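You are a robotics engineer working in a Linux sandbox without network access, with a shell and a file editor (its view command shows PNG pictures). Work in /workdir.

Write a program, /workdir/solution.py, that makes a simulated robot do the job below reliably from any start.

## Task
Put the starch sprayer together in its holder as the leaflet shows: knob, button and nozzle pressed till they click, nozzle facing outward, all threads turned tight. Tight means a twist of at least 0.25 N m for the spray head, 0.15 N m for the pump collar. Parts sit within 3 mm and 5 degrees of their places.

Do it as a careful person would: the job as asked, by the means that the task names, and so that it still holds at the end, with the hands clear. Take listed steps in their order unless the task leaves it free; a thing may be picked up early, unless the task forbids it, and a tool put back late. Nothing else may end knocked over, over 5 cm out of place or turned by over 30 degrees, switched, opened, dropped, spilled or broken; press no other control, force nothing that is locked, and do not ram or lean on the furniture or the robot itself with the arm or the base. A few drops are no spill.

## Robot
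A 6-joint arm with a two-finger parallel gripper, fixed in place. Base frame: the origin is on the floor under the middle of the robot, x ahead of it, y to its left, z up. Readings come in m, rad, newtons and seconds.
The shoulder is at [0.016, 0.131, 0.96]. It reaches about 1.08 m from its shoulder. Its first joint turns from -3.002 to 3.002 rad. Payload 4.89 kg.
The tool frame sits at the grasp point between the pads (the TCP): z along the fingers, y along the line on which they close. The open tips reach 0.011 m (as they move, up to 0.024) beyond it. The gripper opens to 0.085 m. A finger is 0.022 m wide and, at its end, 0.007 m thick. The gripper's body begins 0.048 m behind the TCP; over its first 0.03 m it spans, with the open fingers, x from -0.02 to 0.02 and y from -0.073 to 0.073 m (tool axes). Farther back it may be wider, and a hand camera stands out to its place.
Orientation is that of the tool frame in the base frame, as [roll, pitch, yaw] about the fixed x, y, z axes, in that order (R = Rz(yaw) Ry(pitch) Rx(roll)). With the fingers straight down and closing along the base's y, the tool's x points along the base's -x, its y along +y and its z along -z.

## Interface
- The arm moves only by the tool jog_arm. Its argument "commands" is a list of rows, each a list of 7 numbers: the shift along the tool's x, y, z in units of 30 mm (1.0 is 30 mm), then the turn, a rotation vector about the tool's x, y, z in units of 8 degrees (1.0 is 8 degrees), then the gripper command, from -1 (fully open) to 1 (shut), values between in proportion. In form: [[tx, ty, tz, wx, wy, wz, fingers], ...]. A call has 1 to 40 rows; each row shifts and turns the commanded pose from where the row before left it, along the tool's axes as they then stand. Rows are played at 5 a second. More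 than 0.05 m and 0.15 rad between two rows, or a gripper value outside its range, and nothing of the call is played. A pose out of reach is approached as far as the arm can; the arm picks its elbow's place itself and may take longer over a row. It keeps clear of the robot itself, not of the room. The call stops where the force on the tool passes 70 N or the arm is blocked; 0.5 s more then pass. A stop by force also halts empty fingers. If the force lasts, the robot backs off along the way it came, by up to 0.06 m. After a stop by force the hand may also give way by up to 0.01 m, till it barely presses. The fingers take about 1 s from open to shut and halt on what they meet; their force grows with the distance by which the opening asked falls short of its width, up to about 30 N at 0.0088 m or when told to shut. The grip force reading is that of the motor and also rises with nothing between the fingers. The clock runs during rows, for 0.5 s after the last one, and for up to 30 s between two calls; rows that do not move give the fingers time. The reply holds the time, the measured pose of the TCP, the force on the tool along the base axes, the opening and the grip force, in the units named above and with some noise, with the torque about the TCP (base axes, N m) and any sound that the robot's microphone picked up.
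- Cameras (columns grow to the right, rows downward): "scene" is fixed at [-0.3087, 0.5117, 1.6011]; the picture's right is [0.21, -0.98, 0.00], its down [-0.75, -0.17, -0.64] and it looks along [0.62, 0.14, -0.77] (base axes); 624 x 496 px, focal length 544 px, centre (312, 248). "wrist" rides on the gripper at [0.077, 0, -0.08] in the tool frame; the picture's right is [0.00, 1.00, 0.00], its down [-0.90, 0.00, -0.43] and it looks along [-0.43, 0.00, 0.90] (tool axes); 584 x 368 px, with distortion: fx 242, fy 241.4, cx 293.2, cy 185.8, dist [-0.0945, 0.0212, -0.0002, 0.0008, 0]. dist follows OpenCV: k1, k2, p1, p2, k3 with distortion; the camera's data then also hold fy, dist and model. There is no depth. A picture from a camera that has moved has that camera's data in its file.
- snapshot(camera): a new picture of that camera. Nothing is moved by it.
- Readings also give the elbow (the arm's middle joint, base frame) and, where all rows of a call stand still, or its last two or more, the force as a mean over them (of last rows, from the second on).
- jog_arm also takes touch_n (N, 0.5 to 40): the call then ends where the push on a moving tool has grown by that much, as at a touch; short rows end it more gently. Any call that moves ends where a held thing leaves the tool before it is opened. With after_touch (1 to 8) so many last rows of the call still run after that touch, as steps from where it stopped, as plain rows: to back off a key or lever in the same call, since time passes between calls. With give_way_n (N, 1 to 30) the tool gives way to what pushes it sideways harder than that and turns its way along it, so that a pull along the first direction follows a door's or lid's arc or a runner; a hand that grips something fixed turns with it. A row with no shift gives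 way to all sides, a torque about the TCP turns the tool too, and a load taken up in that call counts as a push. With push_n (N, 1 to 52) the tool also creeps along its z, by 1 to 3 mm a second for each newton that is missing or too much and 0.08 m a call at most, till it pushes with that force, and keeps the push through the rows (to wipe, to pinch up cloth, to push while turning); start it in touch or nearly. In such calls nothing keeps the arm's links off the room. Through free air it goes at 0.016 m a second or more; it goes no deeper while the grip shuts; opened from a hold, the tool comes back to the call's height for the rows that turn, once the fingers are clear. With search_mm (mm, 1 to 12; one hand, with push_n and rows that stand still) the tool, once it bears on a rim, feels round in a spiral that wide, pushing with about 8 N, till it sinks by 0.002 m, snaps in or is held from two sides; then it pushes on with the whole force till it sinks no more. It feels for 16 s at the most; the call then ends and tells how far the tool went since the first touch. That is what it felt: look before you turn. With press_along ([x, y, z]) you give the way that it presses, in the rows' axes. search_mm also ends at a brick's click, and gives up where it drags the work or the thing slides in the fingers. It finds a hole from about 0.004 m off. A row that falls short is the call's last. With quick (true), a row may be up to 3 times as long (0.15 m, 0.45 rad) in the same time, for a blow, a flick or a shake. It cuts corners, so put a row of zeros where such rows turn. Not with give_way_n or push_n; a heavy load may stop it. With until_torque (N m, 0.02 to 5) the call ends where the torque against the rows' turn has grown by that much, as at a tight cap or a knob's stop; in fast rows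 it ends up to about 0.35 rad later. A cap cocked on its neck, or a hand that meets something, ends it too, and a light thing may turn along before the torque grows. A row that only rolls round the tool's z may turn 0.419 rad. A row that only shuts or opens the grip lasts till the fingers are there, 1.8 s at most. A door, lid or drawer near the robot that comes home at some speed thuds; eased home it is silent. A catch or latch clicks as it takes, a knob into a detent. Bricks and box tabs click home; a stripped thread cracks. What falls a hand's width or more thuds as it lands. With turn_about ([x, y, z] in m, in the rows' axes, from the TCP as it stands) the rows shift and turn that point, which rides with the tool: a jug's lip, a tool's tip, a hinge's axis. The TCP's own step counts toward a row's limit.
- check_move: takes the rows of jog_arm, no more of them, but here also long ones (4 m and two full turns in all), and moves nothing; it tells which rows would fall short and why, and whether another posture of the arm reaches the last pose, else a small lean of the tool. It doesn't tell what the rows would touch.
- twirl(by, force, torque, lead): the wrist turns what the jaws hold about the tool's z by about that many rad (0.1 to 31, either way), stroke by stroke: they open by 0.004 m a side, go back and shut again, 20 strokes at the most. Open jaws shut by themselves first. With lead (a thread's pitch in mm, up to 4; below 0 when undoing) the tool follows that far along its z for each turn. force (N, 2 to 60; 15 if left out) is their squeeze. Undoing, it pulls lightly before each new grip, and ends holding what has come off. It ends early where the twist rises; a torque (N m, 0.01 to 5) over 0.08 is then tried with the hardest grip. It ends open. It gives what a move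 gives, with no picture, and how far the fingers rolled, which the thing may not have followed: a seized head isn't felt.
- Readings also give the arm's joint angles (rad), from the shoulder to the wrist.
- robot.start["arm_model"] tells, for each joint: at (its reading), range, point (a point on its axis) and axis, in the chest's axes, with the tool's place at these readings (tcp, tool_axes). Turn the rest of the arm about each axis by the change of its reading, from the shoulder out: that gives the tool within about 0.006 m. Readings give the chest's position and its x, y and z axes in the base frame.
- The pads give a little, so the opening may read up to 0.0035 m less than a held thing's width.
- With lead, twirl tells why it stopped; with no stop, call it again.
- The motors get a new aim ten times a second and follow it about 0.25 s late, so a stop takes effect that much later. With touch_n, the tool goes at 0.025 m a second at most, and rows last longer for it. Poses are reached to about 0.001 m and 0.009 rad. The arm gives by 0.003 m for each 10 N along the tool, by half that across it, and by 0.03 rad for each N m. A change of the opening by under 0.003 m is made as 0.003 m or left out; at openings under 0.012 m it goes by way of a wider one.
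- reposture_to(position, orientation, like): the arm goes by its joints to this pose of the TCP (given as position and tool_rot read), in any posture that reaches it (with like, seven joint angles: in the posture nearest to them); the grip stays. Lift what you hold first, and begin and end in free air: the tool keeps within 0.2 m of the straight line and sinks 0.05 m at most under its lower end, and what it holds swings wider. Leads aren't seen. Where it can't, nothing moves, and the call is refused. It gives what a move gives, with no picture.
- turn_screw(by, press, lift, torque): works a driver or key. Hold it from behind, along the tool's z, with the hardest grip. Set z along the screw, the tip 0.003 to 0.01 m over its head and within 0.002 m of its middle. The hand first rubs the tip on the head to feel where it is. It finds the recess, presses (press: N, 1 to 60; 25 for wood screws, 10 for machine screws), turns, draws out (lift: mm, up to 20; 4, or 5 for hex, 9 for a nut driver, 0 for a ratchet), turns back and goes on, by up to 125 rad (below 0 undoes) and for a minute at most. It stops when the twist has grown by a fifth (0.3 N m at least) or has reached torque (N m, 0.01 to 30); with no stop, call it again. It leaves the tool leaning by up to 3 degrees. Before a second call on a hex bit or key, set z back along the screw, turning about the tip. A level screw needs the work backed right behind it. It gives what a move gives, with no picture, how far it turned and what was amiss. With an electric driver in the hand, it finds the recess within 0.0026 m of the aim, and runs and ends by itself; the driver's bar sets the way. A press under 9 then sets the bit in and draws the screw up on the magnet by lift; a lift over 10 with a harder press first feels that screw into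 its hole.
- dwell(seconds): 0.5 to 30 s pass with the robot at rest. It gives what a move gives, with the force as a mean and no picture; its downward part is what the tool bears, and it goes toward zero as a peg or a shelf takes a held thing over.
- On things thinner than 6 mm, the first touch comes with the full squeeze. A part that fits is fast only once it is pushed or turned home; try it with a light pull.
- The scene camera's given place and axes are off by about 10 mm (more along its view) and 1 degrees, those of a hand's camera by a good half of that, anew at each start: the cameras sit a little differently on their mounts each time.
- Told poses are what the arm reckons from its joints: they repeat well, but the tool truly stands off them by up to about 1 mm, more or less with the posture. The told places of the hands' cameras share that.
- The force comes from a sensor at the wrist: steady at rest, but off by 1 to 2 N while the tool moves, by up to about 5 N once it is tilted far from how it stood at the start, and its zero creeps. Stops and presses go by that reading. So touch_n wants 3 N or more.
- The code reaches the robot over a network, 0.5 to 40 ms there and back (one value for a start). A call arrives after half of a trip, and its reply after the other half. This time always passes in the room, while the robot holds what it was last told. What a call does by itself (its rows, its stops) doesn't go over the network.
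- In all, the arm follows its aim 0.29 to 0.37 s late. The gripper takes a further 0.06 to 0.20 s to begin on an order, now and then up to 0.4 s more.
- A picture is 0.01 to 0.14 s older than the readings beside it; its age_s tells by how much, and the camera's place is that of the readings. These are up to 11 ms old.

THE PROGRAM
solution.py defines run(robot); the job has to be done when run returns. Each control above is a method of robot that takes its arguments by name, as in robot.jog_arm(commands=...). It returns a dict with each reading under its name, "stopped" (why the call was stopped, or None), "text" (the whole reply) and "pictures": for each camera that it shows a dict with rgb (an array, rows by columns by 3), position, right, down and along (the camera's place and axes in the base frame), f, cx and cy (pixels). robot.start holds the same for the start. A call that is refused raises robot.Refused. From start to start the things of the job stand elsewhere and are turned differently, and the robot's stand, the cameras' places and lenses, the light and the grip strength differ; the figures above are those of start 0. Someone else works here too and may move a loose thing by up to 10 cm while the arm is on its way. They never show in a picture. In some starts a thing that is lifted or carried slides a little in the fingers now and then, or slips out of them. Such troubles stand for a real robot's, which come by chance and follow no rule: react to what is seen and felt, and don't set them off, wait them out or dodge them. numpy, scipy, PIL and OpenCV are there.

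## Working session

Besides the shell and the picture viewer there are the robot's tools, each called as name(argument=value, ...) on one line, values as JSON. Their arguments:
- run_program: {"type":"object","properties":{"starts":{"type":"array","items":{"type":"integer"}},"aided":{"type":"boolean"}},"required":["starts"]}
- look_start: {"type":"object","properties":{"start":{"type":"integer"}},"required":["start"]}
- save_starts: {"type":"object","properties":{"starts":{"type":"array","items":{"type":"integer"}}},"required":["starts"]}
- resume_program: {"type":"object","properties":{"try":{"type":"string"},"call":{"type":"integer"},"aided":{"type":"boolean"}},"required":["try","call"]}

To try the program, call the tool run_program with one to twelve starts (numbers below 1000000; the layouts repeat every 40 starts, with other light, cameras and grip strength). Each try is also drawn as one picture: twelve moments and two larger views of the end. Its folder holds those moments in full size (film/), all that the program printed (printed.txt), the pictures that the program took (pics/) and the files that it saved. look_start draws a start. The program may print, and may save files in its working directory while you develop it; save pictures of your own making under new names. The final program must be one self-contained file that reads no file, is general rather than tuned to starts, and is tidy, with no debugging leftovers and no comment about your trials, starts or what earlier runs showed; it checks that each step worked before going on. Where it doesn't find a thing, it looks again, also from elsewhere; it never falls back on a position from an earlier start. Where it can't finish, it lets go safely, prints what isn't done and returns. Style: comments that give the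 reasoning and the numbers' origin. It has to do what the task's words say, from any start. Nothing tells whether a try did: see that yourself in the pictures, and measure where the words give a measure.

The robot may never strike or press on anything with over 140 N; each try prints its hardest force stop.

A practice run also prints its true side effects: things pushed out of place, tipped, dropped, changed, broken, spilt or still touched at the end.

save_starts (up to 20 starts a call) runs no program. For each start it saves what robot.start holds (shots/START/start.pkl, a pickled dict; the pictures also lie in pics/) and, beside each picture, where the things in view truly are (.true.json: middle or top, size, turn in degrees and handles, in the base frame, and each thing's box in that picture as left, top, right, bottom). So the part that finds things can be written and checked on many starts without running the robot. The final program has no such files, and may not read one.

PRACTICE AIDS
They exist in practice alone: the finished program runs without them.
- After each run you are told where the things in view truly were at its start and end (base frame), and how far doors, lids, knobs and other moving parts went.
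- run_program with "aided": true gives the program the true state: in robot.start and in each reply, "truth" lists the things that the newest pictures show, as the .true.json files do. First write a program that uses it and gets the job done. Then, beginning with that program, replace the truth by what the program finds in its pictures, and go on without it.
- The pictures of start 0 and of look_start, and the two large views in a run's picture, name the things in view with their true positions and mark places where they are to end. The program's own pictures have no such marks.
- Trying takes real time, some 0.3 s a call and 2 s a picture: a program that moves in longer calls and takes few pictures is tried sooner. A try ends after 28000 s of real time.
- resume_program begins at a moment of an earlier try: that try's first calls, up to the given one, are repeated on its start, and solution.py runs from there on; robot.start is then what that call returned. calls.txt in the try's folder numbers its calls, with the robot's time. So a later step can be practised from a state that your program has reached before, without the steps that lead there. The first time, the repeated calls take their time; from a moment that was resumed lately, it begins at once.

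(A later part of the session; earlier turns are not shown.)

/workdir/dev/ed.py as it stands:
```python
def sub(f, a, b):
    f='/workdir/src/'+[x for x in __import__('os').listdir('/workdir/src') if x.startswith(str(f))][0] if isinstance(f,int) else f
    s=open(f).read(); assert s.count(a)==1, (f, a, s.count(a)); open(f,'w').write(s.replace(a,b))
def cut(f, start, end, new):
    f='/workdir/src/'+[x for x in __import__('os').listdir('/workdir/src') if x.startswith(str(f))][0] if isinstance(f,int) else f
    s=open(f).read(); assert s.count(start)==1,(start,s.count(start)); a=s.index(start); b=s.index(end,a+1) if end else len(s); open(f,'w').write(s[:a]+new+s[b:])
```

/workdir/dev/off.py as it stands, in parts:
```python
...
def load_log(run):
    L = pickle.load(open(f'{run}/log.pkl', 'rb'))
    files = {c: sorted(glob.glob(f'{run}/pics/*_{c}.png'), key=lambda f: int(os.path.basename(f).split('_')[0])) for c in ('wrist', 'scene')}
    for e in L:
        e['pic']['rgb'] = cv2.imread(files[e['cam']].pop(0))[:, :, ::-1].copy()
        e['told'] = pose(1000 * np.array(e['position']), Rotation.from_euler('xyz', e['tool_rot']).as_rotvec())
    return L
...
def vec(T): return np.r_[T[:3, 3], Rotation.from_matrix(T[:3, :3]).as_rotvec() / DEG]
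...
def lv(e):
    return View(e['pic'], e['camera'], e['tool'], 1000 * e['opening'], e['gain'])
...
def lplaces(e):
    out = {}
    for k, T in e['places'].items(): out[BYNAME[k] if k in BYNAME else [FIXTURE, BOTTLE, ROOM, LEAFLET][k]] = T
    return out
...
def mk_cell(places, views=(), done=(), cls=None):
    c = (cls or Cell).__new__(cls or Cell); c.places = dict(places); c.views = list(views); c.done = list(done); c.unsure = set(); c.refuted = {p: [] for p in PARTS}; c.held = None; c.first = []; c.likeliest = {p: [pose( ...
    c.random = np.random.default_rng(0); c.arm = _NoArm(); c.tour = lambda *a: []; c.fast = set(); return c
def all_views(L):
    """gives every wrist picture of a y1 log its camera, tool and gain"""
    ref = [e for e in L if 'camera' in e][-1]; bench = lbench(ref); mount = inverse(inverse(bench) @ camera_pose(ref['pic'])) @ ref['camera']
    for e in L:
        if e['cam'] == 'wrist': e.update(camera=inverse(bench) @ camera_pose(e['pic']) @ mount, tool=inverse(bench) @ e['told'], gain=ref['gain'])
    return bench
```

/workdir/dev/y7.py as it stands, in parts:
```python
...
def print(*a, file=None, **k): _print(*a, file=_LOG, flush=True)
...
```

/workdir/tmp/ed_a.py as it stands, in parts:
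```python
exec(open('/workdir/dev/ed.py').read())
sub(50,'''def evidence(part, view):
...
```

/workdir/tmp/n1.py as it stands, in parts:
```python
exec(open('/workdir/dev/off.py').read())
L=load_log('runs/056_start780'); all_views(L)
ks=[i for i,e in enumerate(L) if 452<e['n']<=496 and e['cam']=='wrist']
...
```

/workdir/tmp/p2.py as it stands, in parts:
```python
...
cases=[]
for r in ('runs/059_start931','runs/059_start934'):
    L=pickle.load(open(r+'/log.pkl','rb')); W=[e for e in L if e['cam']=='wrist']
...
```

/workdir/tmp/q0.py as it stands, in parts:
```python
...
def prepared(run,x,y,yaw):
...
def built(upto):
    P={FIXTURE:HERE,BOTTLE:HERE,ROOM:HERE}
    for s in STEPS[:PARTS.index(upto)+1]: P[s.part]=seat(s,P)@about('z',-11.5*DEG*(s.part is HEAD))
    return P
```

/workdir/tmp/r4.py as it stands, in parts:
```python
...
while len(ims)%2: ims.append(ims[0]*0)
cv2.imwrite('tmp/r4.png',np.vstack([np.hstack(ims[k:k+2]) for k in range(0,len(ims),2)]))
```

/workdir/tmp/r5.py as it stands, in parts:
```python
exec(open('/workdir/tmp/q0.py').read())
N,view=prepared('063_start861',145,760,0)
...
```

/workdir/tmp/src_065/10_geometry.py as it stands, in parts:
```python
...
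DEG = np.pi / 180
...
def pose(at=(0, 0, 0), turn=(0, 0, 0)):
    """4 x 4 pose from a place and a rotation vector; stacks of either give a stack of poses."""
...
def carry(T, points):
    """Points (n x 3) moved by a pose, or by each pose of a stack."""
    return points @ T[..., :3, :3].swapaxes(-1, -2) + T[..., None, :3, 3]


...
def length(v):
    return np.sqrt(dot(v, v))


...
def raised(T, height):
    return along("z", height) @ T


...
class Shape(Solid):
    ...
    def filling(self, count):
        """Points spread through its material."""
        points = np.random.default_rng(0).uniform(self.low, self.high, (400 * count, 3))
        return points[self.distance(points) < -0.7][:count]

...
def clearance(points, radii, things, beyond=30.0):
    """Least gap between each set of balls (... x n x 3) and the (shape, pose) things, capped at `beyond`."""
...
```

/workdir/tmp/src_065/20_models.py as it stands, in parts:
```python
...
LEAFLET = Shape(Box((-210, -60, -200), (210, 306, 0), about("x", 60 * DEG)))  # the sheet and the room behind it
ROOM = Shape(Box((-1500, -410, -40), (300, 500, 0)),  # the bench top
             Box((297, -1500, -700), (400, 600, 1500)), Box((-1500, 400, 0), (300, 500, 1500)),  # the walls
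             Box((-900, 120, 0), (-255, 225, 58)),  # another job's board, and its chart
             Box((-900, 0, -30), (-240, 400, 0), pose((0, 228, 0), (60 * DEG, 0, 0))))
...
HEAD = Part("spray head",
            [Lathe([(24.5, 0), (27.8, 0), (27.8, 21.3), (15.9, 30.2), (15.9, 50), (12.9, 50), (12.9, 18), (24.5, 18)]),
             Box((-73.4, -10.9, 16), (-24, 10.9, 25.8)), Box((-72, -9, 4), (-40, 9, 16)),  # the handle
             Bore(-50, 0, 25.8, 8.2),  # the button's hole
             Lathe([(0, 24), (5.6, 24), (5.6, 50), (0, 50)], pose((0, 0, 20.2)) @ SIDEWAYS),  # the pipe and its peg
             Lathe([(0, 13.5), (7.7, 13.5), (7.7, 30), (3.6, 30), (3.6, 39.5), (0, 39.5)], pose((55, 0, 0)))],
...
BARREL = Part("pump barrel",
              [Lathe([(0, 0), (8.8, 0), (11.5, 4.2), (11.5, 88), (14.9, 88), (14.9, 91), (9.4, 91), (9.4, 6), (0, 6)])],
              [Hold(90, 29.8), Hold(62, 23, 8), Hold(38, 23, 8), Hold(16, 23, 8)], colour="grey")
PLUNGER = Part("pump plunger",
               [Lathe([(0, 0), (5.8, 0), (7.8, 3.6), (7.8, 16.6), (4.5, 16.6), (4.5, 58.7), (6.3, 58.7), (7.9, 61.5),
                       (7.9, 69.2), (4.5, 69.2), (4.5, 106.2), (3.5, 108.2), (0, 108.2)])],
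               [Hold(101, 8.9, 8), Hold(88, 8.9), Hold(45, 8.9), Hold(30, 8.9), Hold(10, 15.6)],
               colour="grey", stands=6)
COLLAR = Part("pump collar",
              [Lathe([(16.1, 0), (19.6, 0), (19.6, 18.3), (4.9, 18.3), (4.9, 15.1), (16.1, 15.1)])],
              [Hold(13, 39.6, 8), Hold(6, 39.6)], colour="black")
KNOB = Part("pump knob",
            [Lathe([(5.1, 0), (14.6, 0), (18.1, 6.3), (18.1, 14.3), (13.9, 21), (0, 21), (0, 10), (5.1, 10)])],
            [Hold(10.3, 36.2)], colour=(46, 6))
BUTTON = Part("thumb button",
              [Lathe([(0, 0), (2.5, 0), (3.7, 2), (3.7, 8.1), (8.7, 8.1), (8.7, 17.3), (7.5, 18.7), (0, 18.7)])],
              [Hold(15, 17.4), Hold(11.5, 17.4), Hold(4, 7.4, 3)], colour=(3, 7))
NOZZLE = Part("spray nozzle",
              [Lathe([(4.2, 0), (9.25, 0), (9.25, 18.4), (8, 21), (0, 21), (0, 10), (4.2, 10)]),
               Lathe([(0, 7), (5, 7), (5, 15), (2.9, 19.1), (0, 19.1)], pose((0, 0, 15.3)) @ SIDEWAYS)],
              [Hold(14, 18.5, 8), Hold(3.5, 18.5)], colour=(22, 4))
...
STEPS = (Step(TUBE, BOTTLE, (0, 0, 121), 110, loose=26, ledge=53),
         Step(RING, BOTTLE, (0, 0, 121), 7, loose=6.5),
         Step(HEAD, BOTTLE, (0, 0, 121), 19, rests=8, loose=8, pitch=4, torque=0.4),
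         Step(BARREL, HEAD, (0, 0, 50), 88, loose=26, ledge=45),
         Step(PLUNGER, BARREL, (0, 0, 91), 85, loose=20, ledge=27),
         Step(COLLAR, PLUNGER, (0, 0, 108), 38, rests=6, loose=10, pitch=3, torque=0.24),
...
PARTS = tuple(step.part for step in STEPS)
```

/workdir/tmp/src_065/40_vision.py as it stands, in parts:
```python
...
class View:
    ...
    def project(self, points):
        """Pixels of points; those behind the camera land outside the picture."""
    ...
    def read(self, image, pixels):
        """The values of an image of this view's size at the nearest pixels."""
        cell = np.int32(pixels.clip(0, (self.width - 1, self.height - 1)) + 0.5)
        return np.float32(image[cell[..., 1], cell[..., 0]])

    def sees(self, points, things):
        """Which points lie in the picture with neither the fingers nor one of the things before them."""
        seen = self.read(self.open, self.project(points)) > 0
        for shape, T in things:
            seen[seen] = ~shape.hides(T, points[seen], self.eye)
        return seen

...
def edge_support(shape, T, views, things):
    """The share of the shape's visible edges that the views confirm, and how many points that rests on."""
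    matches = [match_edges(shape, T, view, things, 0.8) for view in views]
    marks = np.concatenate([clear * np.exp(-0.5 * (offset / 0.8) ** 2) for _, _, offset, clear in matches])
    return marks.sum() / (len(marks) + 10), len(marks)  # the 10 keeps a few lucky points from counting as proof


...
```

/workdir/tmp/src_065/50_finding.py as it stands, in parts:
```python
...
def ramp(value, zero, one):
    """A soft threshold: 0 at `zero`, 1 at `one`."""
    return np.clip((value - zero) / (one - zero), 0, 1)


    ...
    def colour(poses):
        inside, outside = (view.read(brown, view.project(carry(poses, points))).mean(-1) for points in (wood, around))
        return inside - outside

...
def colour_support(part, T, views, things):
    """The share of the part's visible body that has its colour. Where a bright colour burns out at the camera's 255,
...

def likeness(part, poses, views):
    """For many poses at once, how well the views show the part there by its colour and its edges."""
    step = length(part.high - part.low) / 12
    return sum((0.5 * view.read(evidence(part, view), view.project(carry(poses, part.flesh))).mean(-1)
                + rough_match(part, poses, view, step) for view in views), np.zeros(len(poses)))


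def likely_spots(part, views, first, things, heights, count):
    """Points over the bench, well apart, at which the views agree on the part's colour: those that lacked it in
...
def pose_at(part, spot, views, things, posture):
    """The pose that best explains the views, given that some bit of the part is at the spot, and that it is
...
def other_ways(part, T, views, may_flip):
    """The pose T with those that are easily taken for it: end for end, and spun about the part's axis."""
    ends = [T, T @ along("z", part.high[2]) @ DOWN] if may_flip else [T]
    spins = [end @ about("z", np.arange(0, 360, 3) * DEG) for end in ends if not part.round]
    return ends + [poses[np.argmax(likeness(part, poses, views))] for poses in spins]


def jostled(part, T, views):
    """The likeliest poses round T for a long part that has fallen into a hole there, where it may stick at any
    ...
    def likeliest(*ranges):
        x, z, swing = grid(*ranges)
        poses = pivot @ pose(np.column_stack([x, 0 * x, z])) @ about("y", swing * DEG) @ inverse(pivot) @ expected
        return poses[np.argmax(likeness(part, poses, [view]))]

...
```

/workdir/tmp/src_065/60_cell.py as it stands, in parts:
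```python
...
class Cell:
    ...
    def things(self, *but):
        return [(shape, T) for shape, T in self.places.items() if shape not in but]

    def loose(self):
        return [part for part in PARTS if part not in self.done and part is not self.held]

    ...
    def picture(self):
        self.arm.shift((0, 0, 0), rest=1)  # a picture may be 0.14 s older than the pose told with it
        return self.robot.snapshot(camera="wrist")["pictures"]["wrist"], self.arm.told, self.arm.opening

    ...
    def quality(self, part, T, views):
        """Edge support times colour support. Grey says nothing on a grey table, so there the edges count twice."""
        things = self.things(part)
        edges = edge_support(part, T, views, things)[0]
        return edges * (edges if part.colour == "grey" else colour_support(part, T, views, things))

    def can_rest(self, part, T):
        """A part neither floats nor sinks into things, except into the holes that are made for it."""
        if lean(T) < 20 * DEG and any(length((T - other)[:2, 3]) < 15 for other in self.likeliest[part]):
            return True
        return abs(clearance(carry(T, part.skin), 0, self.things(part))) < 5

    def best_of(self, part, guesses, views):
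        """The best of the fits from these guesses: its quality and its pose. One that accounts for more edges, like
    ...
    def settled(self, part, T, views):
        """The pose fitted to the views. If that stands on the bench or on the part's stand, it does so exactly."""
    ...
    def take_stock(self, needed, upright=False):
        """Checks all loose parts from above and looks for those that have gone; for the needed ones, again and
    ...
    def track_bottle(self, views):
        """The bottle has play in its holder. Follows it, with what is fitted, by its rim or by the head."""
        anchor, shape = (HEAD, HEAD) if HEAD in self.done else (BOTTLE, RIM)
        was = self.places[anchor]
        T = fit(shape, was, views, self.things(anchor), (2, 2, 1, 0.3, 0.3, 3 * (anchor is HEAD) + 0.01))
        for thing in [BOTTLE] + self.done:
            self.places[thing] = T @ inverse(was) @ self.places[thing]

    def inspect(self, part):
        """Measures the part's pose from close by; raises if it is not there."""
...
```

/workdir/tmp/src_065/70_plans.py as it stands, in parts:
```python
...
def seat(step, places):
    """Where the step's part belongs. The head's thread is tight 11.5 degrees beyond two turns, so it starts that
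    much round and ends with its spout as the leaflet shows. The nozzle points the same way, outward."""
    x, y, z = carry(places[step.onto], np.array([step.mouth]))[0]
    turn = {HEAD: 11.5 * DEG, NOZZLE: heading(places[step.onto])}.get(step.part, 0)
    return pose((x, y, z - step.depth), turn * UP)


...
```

```bash
cd /workdir; sed -n 42,115p src/20_models.py; grep -n -A14 "def filling\|def hides\|def skin\|def edge_support" src/10_geometry.py src/40_vision.py; cat > tmp/r10.py <<'EOF'
exec(open('/workdir/tmp/q0.py').read())
N,view=prepared('065_start864',195,660,0)
calls=[l.split() for l in open('runs/065_start864/calls.txt')]
snaps=[float(c[1]) for c in calls if c[3]=='snapshot']; t=dict(zip(N[1:],snaps))
tw=[float(c[1]) for c in calls if c[3]=='twirl']; print(tw)
sel=[n for n in N[1:] if tw[0]<t[n]<tw[0]+420]; print([(n,int(t[n])) for n in sel])
ims=[]
for n in sel:
    v=view(n); ims.append(cv2.putText(cv2.resize(v.raw[:,:,::-1],None,fx=.4,fy=.4,interpolation=cv2.INTER_AREA),str(n),(5,15),0,.5,(0,255,0),2))
ims=ims[:48]
while len(ims)%6: ims.append(ims[0]*0)
cv2.imwrite('tmp/r4.png',np.vstack([np.hstack(ims[k:k+6]) for k in range(0,len(ims),6)]))
EOF
python tmp/r10.py
```

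```text
    """A part in its own axes: the origin under its axis, z up as it is fitted, x along a spout."""

    def __init__(self, name, solids, holds, colour, stands=0):
        super().__init__(*solids)
        self.name, self.holds = name, holds
        self.colour = colour  # "black", "grey", or the middle and the width of its hue in degrees
        self.stands = stands  # its height on the stand that is made for it
        self.round = len(solids) == 1
        self.long = self.high[2] > 80  # the tube, the barrel and the plunger
        self.flesh = self.filling(40)  # points at which to sample its colour
        self.skin = self.edges(HERE, np.array([0, 1e4, 0]), 5)[0]  # points that must keep clear of other things


SIDEWAYS = about("y", 90 * DEG)  # lays a turned body along x
TUBE = Part("dip tube",
            [Lathe([(0, 0), (11.8, 0), (11.8, 10), (3.7, 10), (3.7, 41.3), (15.6, 46.8), (15.6, 100.6), (20, 100.6),
                    (20, 103), (12.6, 103), (12.6, 50), (0, 50)])],
            [Hold(102, 40), Hold(70, 31.2, 8), Hold(26, 7.4), Hold(5, 23.6)], colour=(135, 20))
# Squeezed across, the ring would go oval, so it is taken by its wall. The flat inner pad bridges its curve.
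RING = Part("sealing ring",
            [Lathe([(14.8, 0), (18.5, 0), (20, 1.5), (20, 4.5), (18.5, 6), (14.8, 6), (13.4, 4.5), (13.4, 1.5)])],
            [Hold(4.8, 12.3, 3, shift=14.2)], colour=(9, 6), stands=13)
HEAD = Part("spray head",
            [Lathe([(24.5, 0), (27.8, 0), (27.8, 21.3), (15.9, 30.2), (15.9, 50), (12.9, 50), (12.9, 18), (24.5, 18)]),
             Box((-73.4, -10.9, 16), (-24, 10.9, 25.8)), Box((-72, -9, 4), (-40, 9, 16)),  # the handle
             Bore(-50, 0, 25.8, 8.2),  # the button's hole
             Lathe([(0, 24), (5.6, 24), (5.6, 50), (0, 50)], pose((0, 0, 20.2)) @ SIDEWAYS),  # the pipe and its peg
             Lathe([(0, 13.5), (7.7, 13.5), (7.7, 30), (3.6, 30), (3.6, 39.5), (0, 39.5)], pose((55, 0, 0)))],
            [Hold(41, 31.8, 8), Hold(11, 55.6, 8)], colour=(219, 15))
BARREL = Part("pump barrel",
              [Lathe([(0, 0), (8.8, 0), (11.5, 4.2), (11.5, 88), (14.9, 88), (14.9, 91), (9.4, 91), (9.4, 6), (0, 6)])],
              [Hold(90, 29.8), Hold(62, 23, 8), Hold(38, 23, 8), Hold(16, 23, 8)], colour="grey")
PLUNGER = Part("pump plunger",
               [Lathe([(0, 0), (5.8, 0), (7.8, 3.6), (7.8, 16.6), (4.5, 16.6), (4.5, 58.7), (6.3, 58.7), (7.9, 61.5),
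                       (7.9, 69.2), (4.5, 69.2), (4.5, 106.2), (3.5, 108.2), (0, 108.2)])],
               [Hold(101, 8.9, 8), Hold(88, 8.9), Hold(45, 8.9), Hold(30, 8.9), Hold(10, 15.6)],
               colour="grey", stands=6)
COLLAR = Part("pump collar",
              [Lathe([(16.1, 0), (19.6, 0), (19.6, 18.3), (4.9, 18.3), (4.9, 15.1), (16.1, 15.1)])],
              [Hold(13, 39.6, 8), Hold(6, 39.6)], colour="black")
KNOB = Part("pump knob",
            [Lathe([(5.1, 0), (14.6, 0), (18.1, 6.3), (18.1, 14.3), (13.9, 21), (0, 21), (0, 10), (5.1, 10)])],
            [Hold(10.3, 36.2)], colour=(46, 6))
BUTTON = Part("thumb button",
              [Lathe([(0, 0), (2.5, 0), (3.7, 2), (3.7, 8.1), (8.7, 8.1), (8.7, 17.3), (7.5, 18.7), (0, 18.7)])],
              [Hold(15, 17.4), Hold(11.5, 17.4), Hold(4, 7.4, 3)], colour=(3, 7))
NOZZLE = Part("spray nozzle",
              [Lathe([(4.2, 0), (9.25, 0), (9.25, 18.4), (8, 21), (0, 21), (0, 10), (4.2, 10)]),
               Lathe([(0, 7), (5, 7), (5, 15), (2.9, 19.1), (0, 19.1)], pose((0, 0, 15.3)) @ SIDEWAYS)],
              [Hold(14, 18.5, 8), Hold(3.5, 18.5)], colour=(22, 4))


@dataclass
class Step:
    """A step of the leaflet. Heights are those of the part's foot."""
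    part: Part
    onto: Shape
    mouth: tuple  # the middle of the rim or the tip that the part meets first, in the axes of `onto`
    depth: float  # how far under the mouth it ends
    rests: float = 0  # how far over its end it comes to rest by itself
    loose: float = 0  # up to this far over its end it is guided well enough to be let go
    ledge: float = 0  # a long part can hang this far over its end, where a shoulder meets a rim
    pitch: float = 0  # of its thread, if it has one
    torque: float = 0  # N m to tighten it with
    clicks: bool = False

    @property
    def perches(self):
        """Whether it is tight from its mouth on, so that unpressed it only sits on top and may lean or fall."""
        return self.rests > self.loose


# The leaflet's order. The torques are 1.6 times the 0.25 and 0.15 N m asked for, since the wrist's reading is noisy.
STEPS = (Step(TUBE, BOTTLE, (0, 0, 121), 110, loose=26, ledge=53),
src/10_geometry.py:144:    def hides(self, points, eye):
src/10_geometry.py-145-        enter, leave = self.span(points, eye, np.minimum(0.4, self.high - self.middle))  # so as not to hide its edges
src/10_geometry.py-146-        return enter < leave
src/10_geometry.py-147-
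src/10_geometry.py-148-    def edges(self, eye, step):
src/10_geometry.py-149-        """Points on the twelve edges and the edges' directions. The corners, often rounded, are left out."""
src/10_geometry.py-150-        points, ways = [], []
src/10_geometry.py-151-        for axis, size in enumerate(self.high - self.low):
src/10_geometry.py-152-            count = int(size / step)
src/10_geometry.py-153-            values = [[lo, hi] for lo, hi in zip(self.low, self.high)]
src/10_geometry.py-154-            values[axis] = self.low[axis] + (np.arange(count) + 1) * size / (count + 1)
src/10_geometry.py-155-            points.append(np.column_stack(grid(*values)))
src/10_geometry.py-156-            ways.append(np.tile(np.eye(3)[axis], (4 * count, 1)))
src/10_geometry.py-157-        return [np.broadcast_to(a, eye.shape[:-1] + a.shape) for a in (np.vstack(points), np.vstack(ways))]
src/10_geometry.py-158-
--
src/10_geometry.py:184:    def hides(self, points, eye):
src/10_geometry.py-185-        enter, leave = self.span(points, eye, 0)
src/10_geometry.py-186-        hit = enter < leave
src/10_geometry.py-187-        steps = np.linspace(enter[hit], leave[hit], 48, axis=1)[..., None]
src/10_geometry.py-188-        hit[hit] = self.distance(points[hit, None] + steps * (eye - points)[hit, None]).min(1) < -0.3
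src/10_geometry.py-189-        return hit
src/10_geometry.py-190-
src/10_geometry.py-191-    def edges(self, eye, step):
src/10_geometry.py-192-        """Points and directions on its circles and on the lines where the eye grazes its walls.
src/10_geometry.py-193-        Where no edge shows to that eye, the direction is zero."""
src/10_geometry.py-194-        points, ways = [], []
src/10_geometry.py-195-        bearing, away = np.arctan2(eye[..., 1:2], eye[..., :1]), np.hypot(eye[..., :1], eye[..., 1:2]) + 1e-6
src/10_geometry.py-196-        for (radius, height), before, after in self.circles:
src/10_geometry.py-197-            a = np.linspace(0, 2 * np.pi, max(6, int(2 * np.pi * radius / step)), endpoint=False)
src/10_geometry.py-198-            one, other = (n[0] * (away * np.cos(a - bearing) - radius) + n[1] * (eye[..., 2:] - height) > 0
--
src/10_geometry.py:234:    def filling(self, count):
src/10_geometry.py-235-        """Points spread through its material."""
src/10_geometry.py-236-        points = np.random.default_rng(0).uniform(self.low, self.high, (400 * count, 3))
src/10_geometry.py-237-        return points[self.distance(points) < -0.7][:count]
src/10_geometry.py-238-
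src/10_geometry.py:239:    def hides(self, T, points, eye):
src/10_geometry.py-240-        """Which of the points the shape, standing at T, hides from the eye (or each from its own eye)."""
src/10_geometry.py-241-        points, eye = carry(inverse(T), points), carry(inverse(T), np.atleast_2d(eye))
src/10_geometry.py-242-        hidden = np.zeros(len(points), bool)
src/10_geometry.py-243-        if np.any(np.less(*self.span(points, eye, 0))):
src/10_geometry.py-244-            for solid in self.solids:
src/10_geometry.py-245-                hidden |= solid.hides(carry(solid.back, points), carry(solid.back, eye))
src/10_geometry.py-246-        return hidden
src/10_geometry.py-247-
src/10_geometry.py-248-    def edges(self, T, eye, step):
src/10_geometry.py-249-        """Edge points and directions of the shape at T (or at each pose of a stack), hidden ones included."""
src/10_geometry.py-250-        points, ways = [], []
src/10_geometry.py-251-        for solid in self.solids:
src/10_geometry.py-252-            at = T @ solid.at
src/10_geometry.py-253-            p, w = solid.edges(carry(inverse(at), eye[None])[..., 0, :], step)
--
src/40_vision.py:203:def edge_support(shape, T, views, things):
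src/40_vision.py-204-    """The share of the shape's visible edges that the views confirm, and how many points that rests on."""
src/40_vision.py-205-    matches = [match_edges(shape, T, view, things, 0.8) for view in views]
src/40_vision.py-206-    marks = np.concatenate([clear * np.exp(-0.5 * (offset / 0.8) ** 2) for _, _, offset, clear in matches])
src/40_vision.py-207-    return marks.sum() / (len(marks) + 10), len(marks)  # the 10 keeps a few lucky points from counting as proof
src/40_vision.py-208-
src/40_vision.py-209-
src/40_vision.py-210-def fit_mount(shape, T, views, things, reaches):
src/40_vision.py-211-    """Fits a known shape and the hand camera's seat on its mount together, and corrects the views.
src/40_vision.py-212-    Gives the shape's pose and the seat's correction in the camera's axes."""
src/40_vision.py-213-    seat, change = np.eye(4), np.zeros(12)
src/40_vision.py-214-    for reach in reaches:
src/40_vision.py-215-        rows = []
src/40_vision.py-216-        for view in views:
src/40_vision.py-217-            points, push, offset, clear = match_edges(shape, T, view, things, reach)
[757.4, 1284.5]
[(441, 762), (444, 766), (449, 772), (454, 781), (460, 789), (474, 809), (477, 812), (480, 816), (483, 819), (486, 825), (489, 827), (494, 851), (497, 854), (500, 860), (504, 867), (507, 870), (510, 875), (513, 877), (516, 883), (519, 886), (525, 913), (530, 923), (535, 933), (542, 953), (553, 966), (556, 969), (559, 973), (562, 976), (565, 981), (568, 984), (573, 1006), (576, 1009), (579, 1015), (585, 1024), (589, 1030), (595, 1036), (603, 1048), (620, 1082), (623, 1086), (628, 1095), (633, 1103), (639, 1117), (648, 1128)]
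```

View /workdir/tmp/r4.png

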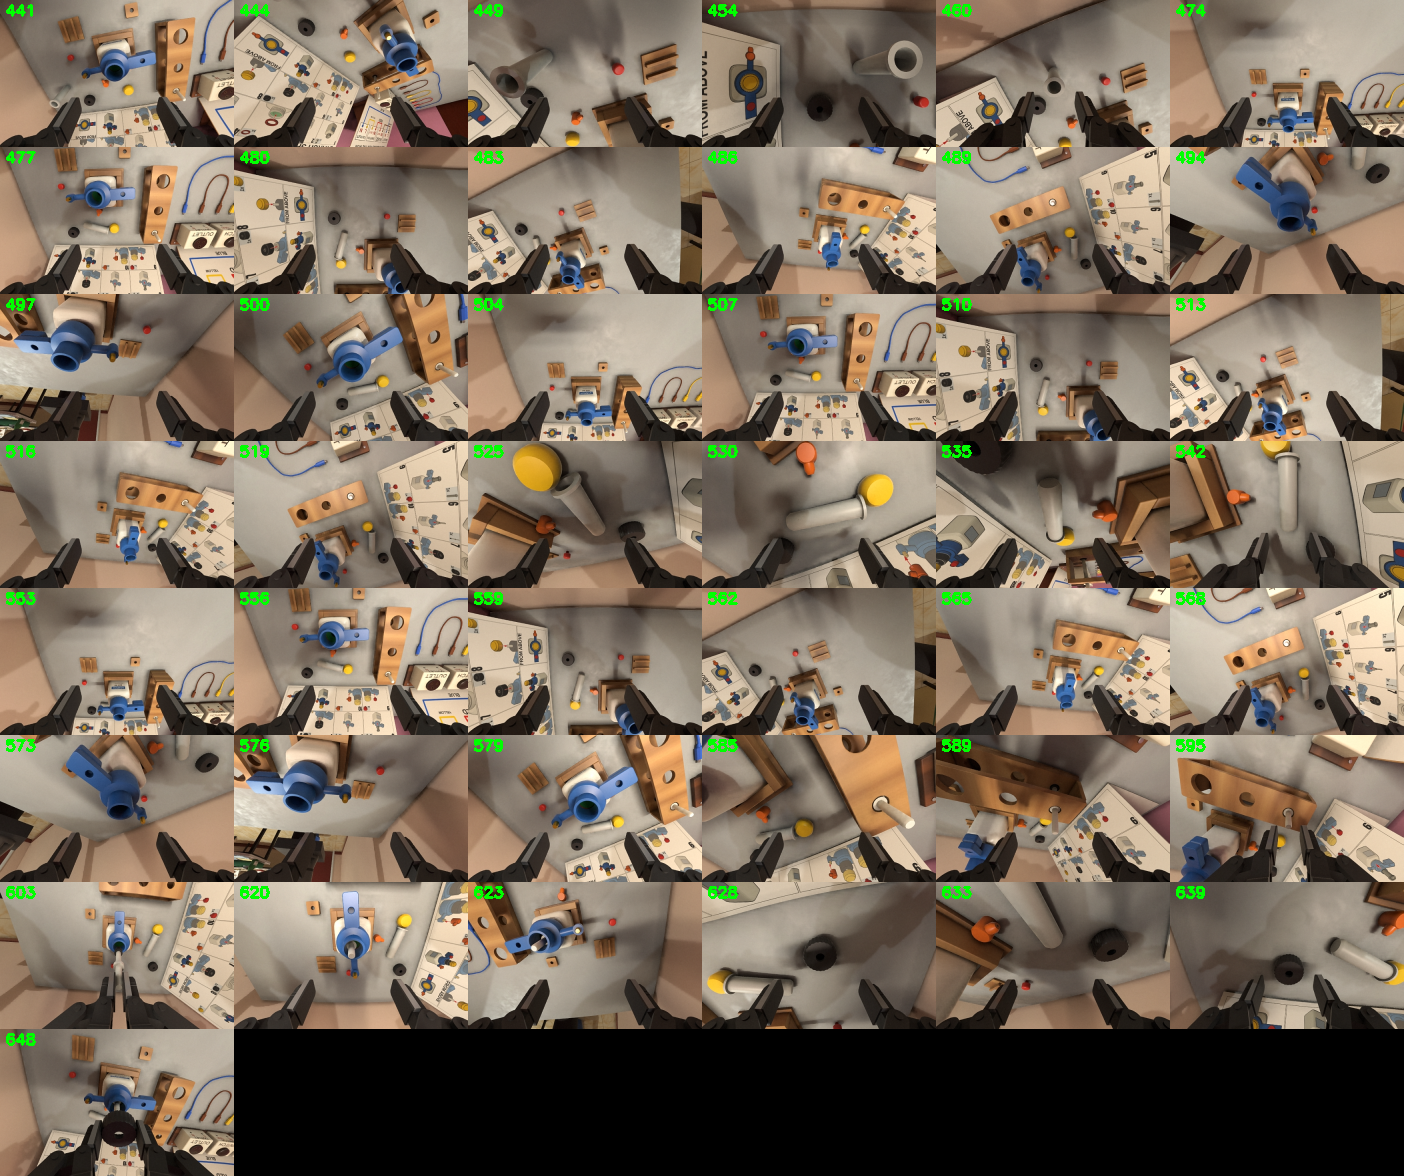

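```bash
cd /workdir && python - <<'EOF'
exec(open('/workdir/dev/ed.py').read())
sub(20,'''        self.flesh = self.filling(40)  # points at which to sample its colour
''','''        self.flesh = self.filling(40)  # points at which to sample its colour
        self.bulk = self.filling(800)  # and enough of them that some lie in a flange as thin as the barrel's
''')
sub(50,'''def likeness(part, poses, views):''','''def pallor(part, T, views, things):
    """The share of the part's visible body that shows no strong colour. The 20 allows for the grain in dark places."""
    body = carry(T, part.bulk)
    shades = np.vstack([view.read(view.raw, view.project(body[view.sees(body, things)])) * view.gain for view in views])
    return ramp(np.ptp(shades, axis=1) / (shades.max(1) + 20), 0.4, 0.25).sum() / max(len(shades), 1)


def likeness(part, poses, views):''')
EOF
cat > tmp/r11.py <<'EOF'
exec(open('/workdir/tmp/q0.py').read())
def report(tag,part,P,V,done,T):
    c=mk_cell(P,V,done); c.likeliest[part]=[T]; c.track_bottle(V); th=c.things(part)
    guesses=other_ways(part,T,V,True); q,F=c.best_of(part,guesses+jostled(part,T,V),V)
    print(tag,part.name,'q %.2f pallor %.2f'%(q,pallor(part,F,V,th)),vec(F).round(0),flush=True)
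if sys.argv[1]=='a':
    N,view=prepared('065_start864',195,660,0)
    for ns in ((494,497,500),(573,576,579),(553,556,559,562,565,568)):
        V=[view(n) for n in ns]; P=built(HEAD); report(ns,BARREL,P,V,PARTS[:3],seat(STEPS[3],P))
    V=[view(n) for n in (525,530,535)]; P=built(HEAD); P[KNOB]=pose((-19,136,0)); c=mk_cell(P,V,PARTS[:3])
    g=pose_at(BARREL,np.array([36,129,13.]),V,c.things(),'lying')
    for T in other_ways(BARREL,g,V,True):
        F=c.settled(BARREL,T,V); print(vec(F).round(),F[:3,2].round(2),edge_support(BARREL,F,V,c.things()),c.quality(BARREL,F,V),pallor(BARREL,F,V,c.things()),c.can_rest(BARREL,F))
    runs=['056_start780','056_start785','059_start931','058_start900']
else: runs=['040_start544','048_start657','059_start937','056_start781','056_start782','041_start611']
for run in runs:
    L=load_log('runs/'+run); bench=all_views(L); groups=[]
    for e in L:
        if e['cam']!='wrist' or 'places' not in e: continue
        if 'inspect' in e['tag'] or 'closely' in e['tag']:
            if groups and groups[-1][-1] is prev and groups[-1][-1]['tag']==e['tag'] and len(groups[-1])<2: groups[-1].append(e)
            else: groups.append([e])
        prev=e
    for g in groups:
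        P=lplaces(g[0])
        for part in (BARREL,PLUNGER):
            if part.name in g[0]['tag'] and part in P and len(g)>1:
                V=[lv(e) for e in g]; c=mk_cell(P,V); F=c.settled(part,P[part],V)
                print(run,g[0]['n'],part.name,'true case: q %.2f pallor %.2f'%(c.quality(part,F,V),pallor(part,F,V,c.things(part))),vec(F)[:3].round(),flush=True)
                if part is BARREL and length(F[:2,3])<5:
                    P2=dict(P); P2.pop(PLUNGER,None); report('   FALSE',PLUNGER,P2,V,PARTS[:4],seat(STEPS[4],P))
    if not groups: print(run,set(e['tag'] for e in L))
EOF
(python tmp/r11.py a > tmp/a.txt 2>&1 & python tmp/r11.py b > tmp/b.txt 2>&1; wait); cat tmp/a.txt tmp/b.txt | cut -c1-400; sed -n 115,130p src/20_models.py
```

```text
(494, 497, 500) pump barrel q 0.20 pallor 0.16 [-5. -1. 63. -1.  4.  0.]
(573, 576, 579) pump barrel q 0.18 pallor 0.14 [ 4.  5. 64.  2. -2.  0.]
(553, 556, 559, 562, 565, 568) pump barrel q 0.26 pallor 0.03 [-1. -5. 64. -2.  0. -0.]
[  82.  123.   12. -115.   14.  120.] [-0.96  0.27  0.04] (np.float64(0.7225526130096064), 302) 0.52208227856701 1.0 False
[ -6. 147.  15.  14.  91. -10.] [ 0.96 -0.27 -0.04] (np.float64(0.5153758612630117), 318) 0.2656122783725911 1.0 False
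056_start780 200 pump barrel true case: q 0.28 pallor 1.00 [-147. -156.   -0.]
056_start780 238 pump barrel true case: q 0.31 pallor 1.00 [-1. -0. 65.]
   FALSE pump plunger q 0.08 pallor 1.00 [ -2. -14.  79. -13.   1.  -0.]
056_start780 246 pump plunger true case: q 0.43 pallor 0.98 [-151.  120.    6.]
056_start780 279 pump plunger true case: q 0.36 pallor 1.00 [ 0. -0. 71.]
056_start785 237 pump barrel true case: q 0.45 pallor 1.00 [ -75. -156.   -0.]
056_start785 275 pump barrel true case: q 0.65 pallor 0.99 [-1.  0. 65.]
   FALSE pump plunger q 0.05 pallor 0.97 [  4. -13.  70.  -5.  -6.   0.]
056_start785 282 pump plunger true case: q 0.40 pallor 0.94 [-151.  120.    6.]
056_start785 315 pump plunger true case: q 0.35 pallor 0.99 [-1.  2. 70.]
059_start931 346 pump barrel true case: q 0.30 pallor 1.00 [-221.  145.    0.]
059_start931 390 pump barrel true case: q 0.51 pallor 1.00 [-105.   99.   86.]
059_start931 436 pump barrel true case: q 0.52 pallor 1.00 [-1. -1. 65.]
   FALSE pump plunger q 0.06 pallor 0.98 [ 5.  1. 88.  3. -4.  0.]
059_start931 443 pump plunger true case: q 0.44 pallor 0.99 [-150.  120.    6.]
058_start900 299 pump barrel true case: q 0.22 pallor 1.00 [-148. -157.    0.]
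058_start900 340 pump barrel true case: q 0.49 pallor 0.99 [-1. -0. 64.]
   FALSE pump plunger q 0.07 pallor 1.00 [ -5.  -8.  85. -12.   1.   0.]
058_start900 348 pump plunger true case: q 0.37 pallor 0.97 [-151.  120.    6.]
058_start900 390 pump plunger true case: q 0.38 pallor 1.00 [-111.   70.    7.]
058_start900 434 pump plunger true case: q 0.23 pallor 1.00 [-3. -1. 70.]
040_start544 203 pump barrel true case: q 0.28 pallor 1.00 [192.  91.   0.]
040_start544 243 pump barrel true case: q 0.40 pallor 1.00 [-1. -1. 65.]
   FALSE pump plunger q 0.05 pallor 0.94 [-6.  1. 78.  1.  2.  0.]
040_start544 253 pump plunger true case: q 0.43 pallor 0.98 [-150.  120.    6.]
040_start544 287 pump plunger true case: q 0.26 pallor 1.00 [-0.  1. 71.]
048_start657 233 pump barrel true case: q 0.24 pallor 1.00 [ 41. 103.   0.]
048_start657 272 pump barrel true case: q 0.39 pallor 1.00 [ 0. -0. 65.]
   FALSE pump plunger q 0.05 pallor 1.00 [-4.  4. 65. 10.  1.  0.]
048_start657 281 pump plunger true case: q 0.35 pallor 0.99 [-150.  119.    6.]
048_start657 315 pump plunger true case: q 0.37 pallor 1.00 [-1.  1. 71.]
059_start937 238 pump barrel true case: q 0.31 pallor 1.00 [ 41. 104.   0.]
059_start937 283 pump barrel true case: q 0.49 pallor 1.00 [-1. 96. 12.]
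059_start937 327 pump barrel true case: q 0.52 pallor 1.00 [ 0. -1. 65.]
   FALSE pump plunger q 0.07 pallor 0.94 [ 1. 12. 85. 10. -4.  0.]
059_start937 335 pump plunger true case: q 0.35 pallor 1.00 [-150.  119.    6.]
059_start937 369 pump plunger true case: q 0.23 pallor 1.00 [ 1. -1. 71.]
056_start781 206 pump barrel true case: q 0.33 pallor 1.00 [101.  25.  -0.]
056_start781 244 pump barrel true case: q 0.46 pallor 0.99 [-2. -2. 64.]
   FALSE pump plunger q 0.07 pallor 1.00 [ 7. 12. 85. 14. -5.  0.]
056_start781 251 pump plunger true case: q 0.48 pallor 0.99 [-149.  121.    6.]
056_start781 286 pump plunger true case: q 0.35 pallor 1.00 [ 1.  1. 70.]
056_start782 243 pump barrel true case: q 0.20 pallor 1.00 [-217.   24.    0.]
056_start782 282 pump barrel true case: q 0.38 pallor 1.00 [-0. -2. 64.]
   FALSE pump plunger q 0.07 pallor 1.00 [ 5. 15. 91. 14. -5. -0.]
056_start782 289 pump plunger true case: q 0.26 pallor 0.97 [-150.  120.    6.]
056_start782 322 pump plunger true case: q 0.20 pallor 1.00 [ 2.  0. 71.]
041_start611 197 pump barrel true case: q 0.41 pallor 1.00 [-221.  145.    0.]
041_start611 232 pump barrel true case: q 0.52 pallor 1.00 [-1. -0. 65.]
   FALSE pump plunger q 0.09 pallor 0.94 [  7. -10.  85.  -8.  -6.   0.]
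041_start611 239 pump plunger true case: q 0.39 pallor 0.99 [-150.  120.    6.]
041_start611 272 pump plunger true case: q 0.26 pallor 1.00 [-1. -1. 70.]
# The leaflet's order. The torques are 1.6 times the 0.25 and 0.15 N m asked for, since the wrist's reading is noisy.
STEPS = (Step(TUBE, BOTTLE, (0, 0, 121), 110, loose=26, ledge=53),
         Step(RING, BOTTLE, (0, 0, 121), 7, loose=6.5),
         Step(HEAD, BOTTLE, (0, 0, 121), 19, rests=8, loose=8, pitch=4, torque=0.4),
         Step(BARREL, HEAD, (0, 0, 50), 88, loose=26, ledge=45),
         Step(PLUNGER, BARREL, (0, 0, 91), 85, loose=20, ledge=27),
         Step(COLLAR, PLUNGER, (0, 0, 108), 38, rests=6, loose=10, pitch=3, torque=0.24),
         Step(KNOB, PLUNGER, (0, 0, 108), 10, rests=1, loose=3, clicks=True),
         Step(BUTTON, HEAD, (-50, 0, 25.8), 7.8, rests=1, loose=3, clicks=True),
         Step(NOZZLE, HEAD, (55, 0, 39.5), 9.5, rests=10, loose=3, clicks=True))
PARTS = tuple(step.part for step in STEPS)
```

```bash
cd /workdir && python - <<'EOF'
exec(open('/workdir/dev/ed.py').read())
sub(60,'''        """Edge support times colour support. Grey says nothing on a grey table, so there the edges count twice."""
        things = self.things(part)
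        edges = edge_support(part, T, views, things)[0]
        return edges * (edges if part.colour == "grey" else colour_support(part, T, views, things))
''','''        """Edge support times colour support. Grey proves nothing on a grey table, so there the edges count twice.
        But a strong colour tells against it: the head's empty mouth has much the same edges as the barrel's flange."""
        things = self.things(part)
        edges = edge_support(part, T, views, things)[0]
        if part.colour == "grey":
            return edges ** 2 * ramp(pallor(part, T, views, things), 0.3, 0.7)
        return edges * colour_support(part, T, views, things)
''')
EOF
cat > tmp/r12.py <<'EOF'
exec(open('/workdir/tmp/q0.py').read())
N,view=prepared('065_start864',195,660,0)
P=built(HEAD); P[LEAFLET]=pose((20,219,0))
P.update({KNOB:pose((-19,136,0)),COLLAR:pose((129,157,0)),BUTTON:pose((135,-12,0)),NOZZLE:pose((51,96,0),(0,0,-66*DEG)),PLUNGER:pose((-150,120,6))})
ns=(474,477,480,483,486,489) if sys.argv[1]=='a' else (553,556,559,562,565,568)
c=mk_cell(P,[view(n) for n in ns],PARTS[:3]); c.first=[view(n) for n in N[2:8]]; c.open_wide=lambda:None
for p in c.loose(): c.likeliest[p]=[P[p]] if p in P else [pose((193,91,0)),seat(STEPS[3],P),raised(seat(STEPS[3],P),45)]
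c.unsure.add(BARREL); c.take_stock([])
for p in c.loose(): print(p.name,p in c.places and (vec(c.places[p]).round(),c.places[p][:3,2].round(2)))
V=[view(n) for n in (525,530,535)]
c.look_closely=lambda *a:V
if sys.argv[1]=='a':
    for T in other_ways(BARREL,c.places[BARREL],V,True):
        F=c.settled(BARREL,T,V); print(vec(F).round(),F[:3,2].round(2),edge_support(BARREL,F,V,c.things(BARREL)),c.quality(BARREL,F,V),[(getattr(s,'name',''),clearance(carry(F,BARREL.skin),0,[(s,t)]).round(1)) for s,t in c.things(BARREL) if s in (KNOB,COLLAR,ROOM)])
    c.inspect(BARREL); print(vec(c.places[BARREL]).round(),c.places[BARREL][:3,2].round(2))
    print(vec(c.best_of(KNOB,[pose((x,y,0)) for x in (-30,-20) for y in (136,145,155)],V)[1]))
EOF
(python tmp/r12.py a > tmp/a.txt 2>&1 & python tmp/r12.py b > tmp/b.txt 2>&1; wait); cat tmp/a.txt; echo; cat tmp/b.txt
```

```text
pump barrel False
pump plunger (array([-150.,  120.,    6.,    0.,    0.,    0.]), array([0., 0., 1.]))
pump collar (array([129., 157.,   0.,   0.,   0.,   0.]), array([0., 0., 1.]))
pump knob (array([-19., 136.,   0.,   0.,   0.,   0.]), array([0., 0., 1.]))
thumb button (array([135., -12.,   0.,   0.,   0.,   0.]), array([0., 0., 1.]))
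spray nozzle (array([21., 69.,  0.,  0., -0., 71.]), array([-0., -0.,  1.]))
Traceback (most recent call last):
  File "/workdir/tmp/r12.py", line 13, in <module>
    for T in other_ways(BARREL,c.places[BARREL],V,True):
                               ~~~~~~~~^^^^^^^^
KeyError: <__main__.Part object at 0x7fc47f8109d0>

pump barrel False
pump plunger (array([-150.,  120.,    6.,    0.,    0.,    0.]), array([0., 0., 1.]))
pump collar (array([129., 157.,   0.,   0.,   0.,   0.]), array([0., 0., 1.]))
pump knob (array([-19., 136.,   0.,   0.,   0.,   0.]), array([0., 0., 1.]))
thumb button (array([135., -12.,   0.,   0.,   0.,   0.]), array([0., 0., 1.]))
spray nozzle (array([21., 69.,  0.,  0., -0., 71.]), array([-0., -0.,  1.]))
```

```bash
cd /workdir && cat > tmp/r13.py <<'EOF'
exec(open('/workdir/tmp/q0.py').read())
N,view=prepared('065_start864',195,660,0)
P=built(HEAD); P[LEAFLET]=pose((20,219,0))
P.update({KNOB:pose((-19,136,0)),COLLAR:pose((129,157,0)),BUTTON:pose((135,-12,0)),NOZZLE:pose((21,69,0),(0,0,71*DEG)),PLUNGER:pose((-150,120,6))})
V=[view(n) for n in (525,530,535)]; c=mk_cell(P,V,PARTS[:3])
q,K=c.best_of(KNOB,[pose((x,y,0)) for x in (-30,-20) for y in (136,145,155)],V); print('knob',q,vec(K))
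g=pose_at(BARREL,np.array([36,129,13.]),V,c.things(),'lying'); B=c.settled(BARREL,g,V)
print(vec(B),[(getattr(s,'name',''),clearance(carry(B,BARREL.skin),0,[(s,t)]).round(1)) for s,t in c.things(BARREL)+[(KNOB,K)]])
for ns in ((474,477,480,483,486,489),(504,507,510,513,516,519),(553,556,559,562,565,568)):
    W=[view(n) for n in ns]; first=[view(n) for n in N[2:8]]
    print(ns,'knob',c.quality(KNOB,c.settled(KNOB,P[KNOB],W),W),vec(c.settled(KNOB,P[KNOB],W)),'barrel',c.quality(BARREL,c.settled(BARREL,B,W),W))
    print(likely_spots(BARREL,W,first,c.things(),[5, 13, 25, 40, 82, 95, 125, 160],8)[:10].tolist())
EOF
python tmp/r13.py
```

```text
knob 0.39785942371406424 [-27.19 138.92   0.     0.     0.    -0.03]
[  82.2   122.73   11.61 -115.49   13.53  119.84] [('', np.float64(30.0)), ('', np.float64(30.0)), ('', np.float64(0.3)), ('dip tube', np.float64(30.0)), ('sealing ring', np.float64(30.0)), ('spray head', np.float64(30.0)), ('', np.float64(30.0)), ('pump knob', np.float64(-6.2)), ('pump collar', np.float64(30.0)), ('thumb button', np.float64(30.0)), ('spray nozzle', np.float64(30.0)), ('pump plunger', np.float64(30.0)), ('pump knob', np.float64(0.4))]
(474, 477, 480, 483, 486, 489) knob 0.686892978285799 [-26.45 138.52   0.     0.    -0.    -0.  ] barrel 0.4140983618855957
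[[20.0, 135.0, 25.0], [80.0, 0.0, 5.0], [70.0, 110.0, 13.0], [55.0, 140.0, 5.0], [85.0, 130.0, 5.0], [-5.0, 125.0, 40.0], [-115.0, 20.0, 160.0], [40.0, 120.0, 13.0], [10.0, 140.0, 25.0], [-115.0, 160.0, 5.0]]
(504, 507, 510, 513, 516, 519) knob 0.7048004478499239 [-26.57 138.51   0.     0.    -0.    -0.04] barrel 0.43034872521483725
[[20.0, 135.0, 25.0], [80.0, 0.0, 5.0], [85.0, 130.0, 5.0], [70.0, 110.0, 13.0], [45.0, 130.0, 25.0], [-115.0, 20.0, 160.0], [-5.0, 125.0, 40.0], [35.0, 155.0, 5.0], [150.0, 155.0, 5.0], [-115.0, 160.0, 5.0]]
(553, 556, 559, 562, 565, 568) knob 0.6674666947461767 [-26.91 138.44   0.     0.    -0.     0.04] barrel 0.07953425150005411
[[80.0, 0.0, 5.0], [20.0, 125.0, 25.0], [75.0, 105.0, 5.0], [50.0, 105.0, 13.0], [-10.0, 120.0, 40.0], [60.0, 130.0, 5.0], [-120.0, 15.0, 160.0], [30.0, 80.0, 5.0], [10.0, 130.0, 25.0], [150.0, 155.0, 5.0]]
```

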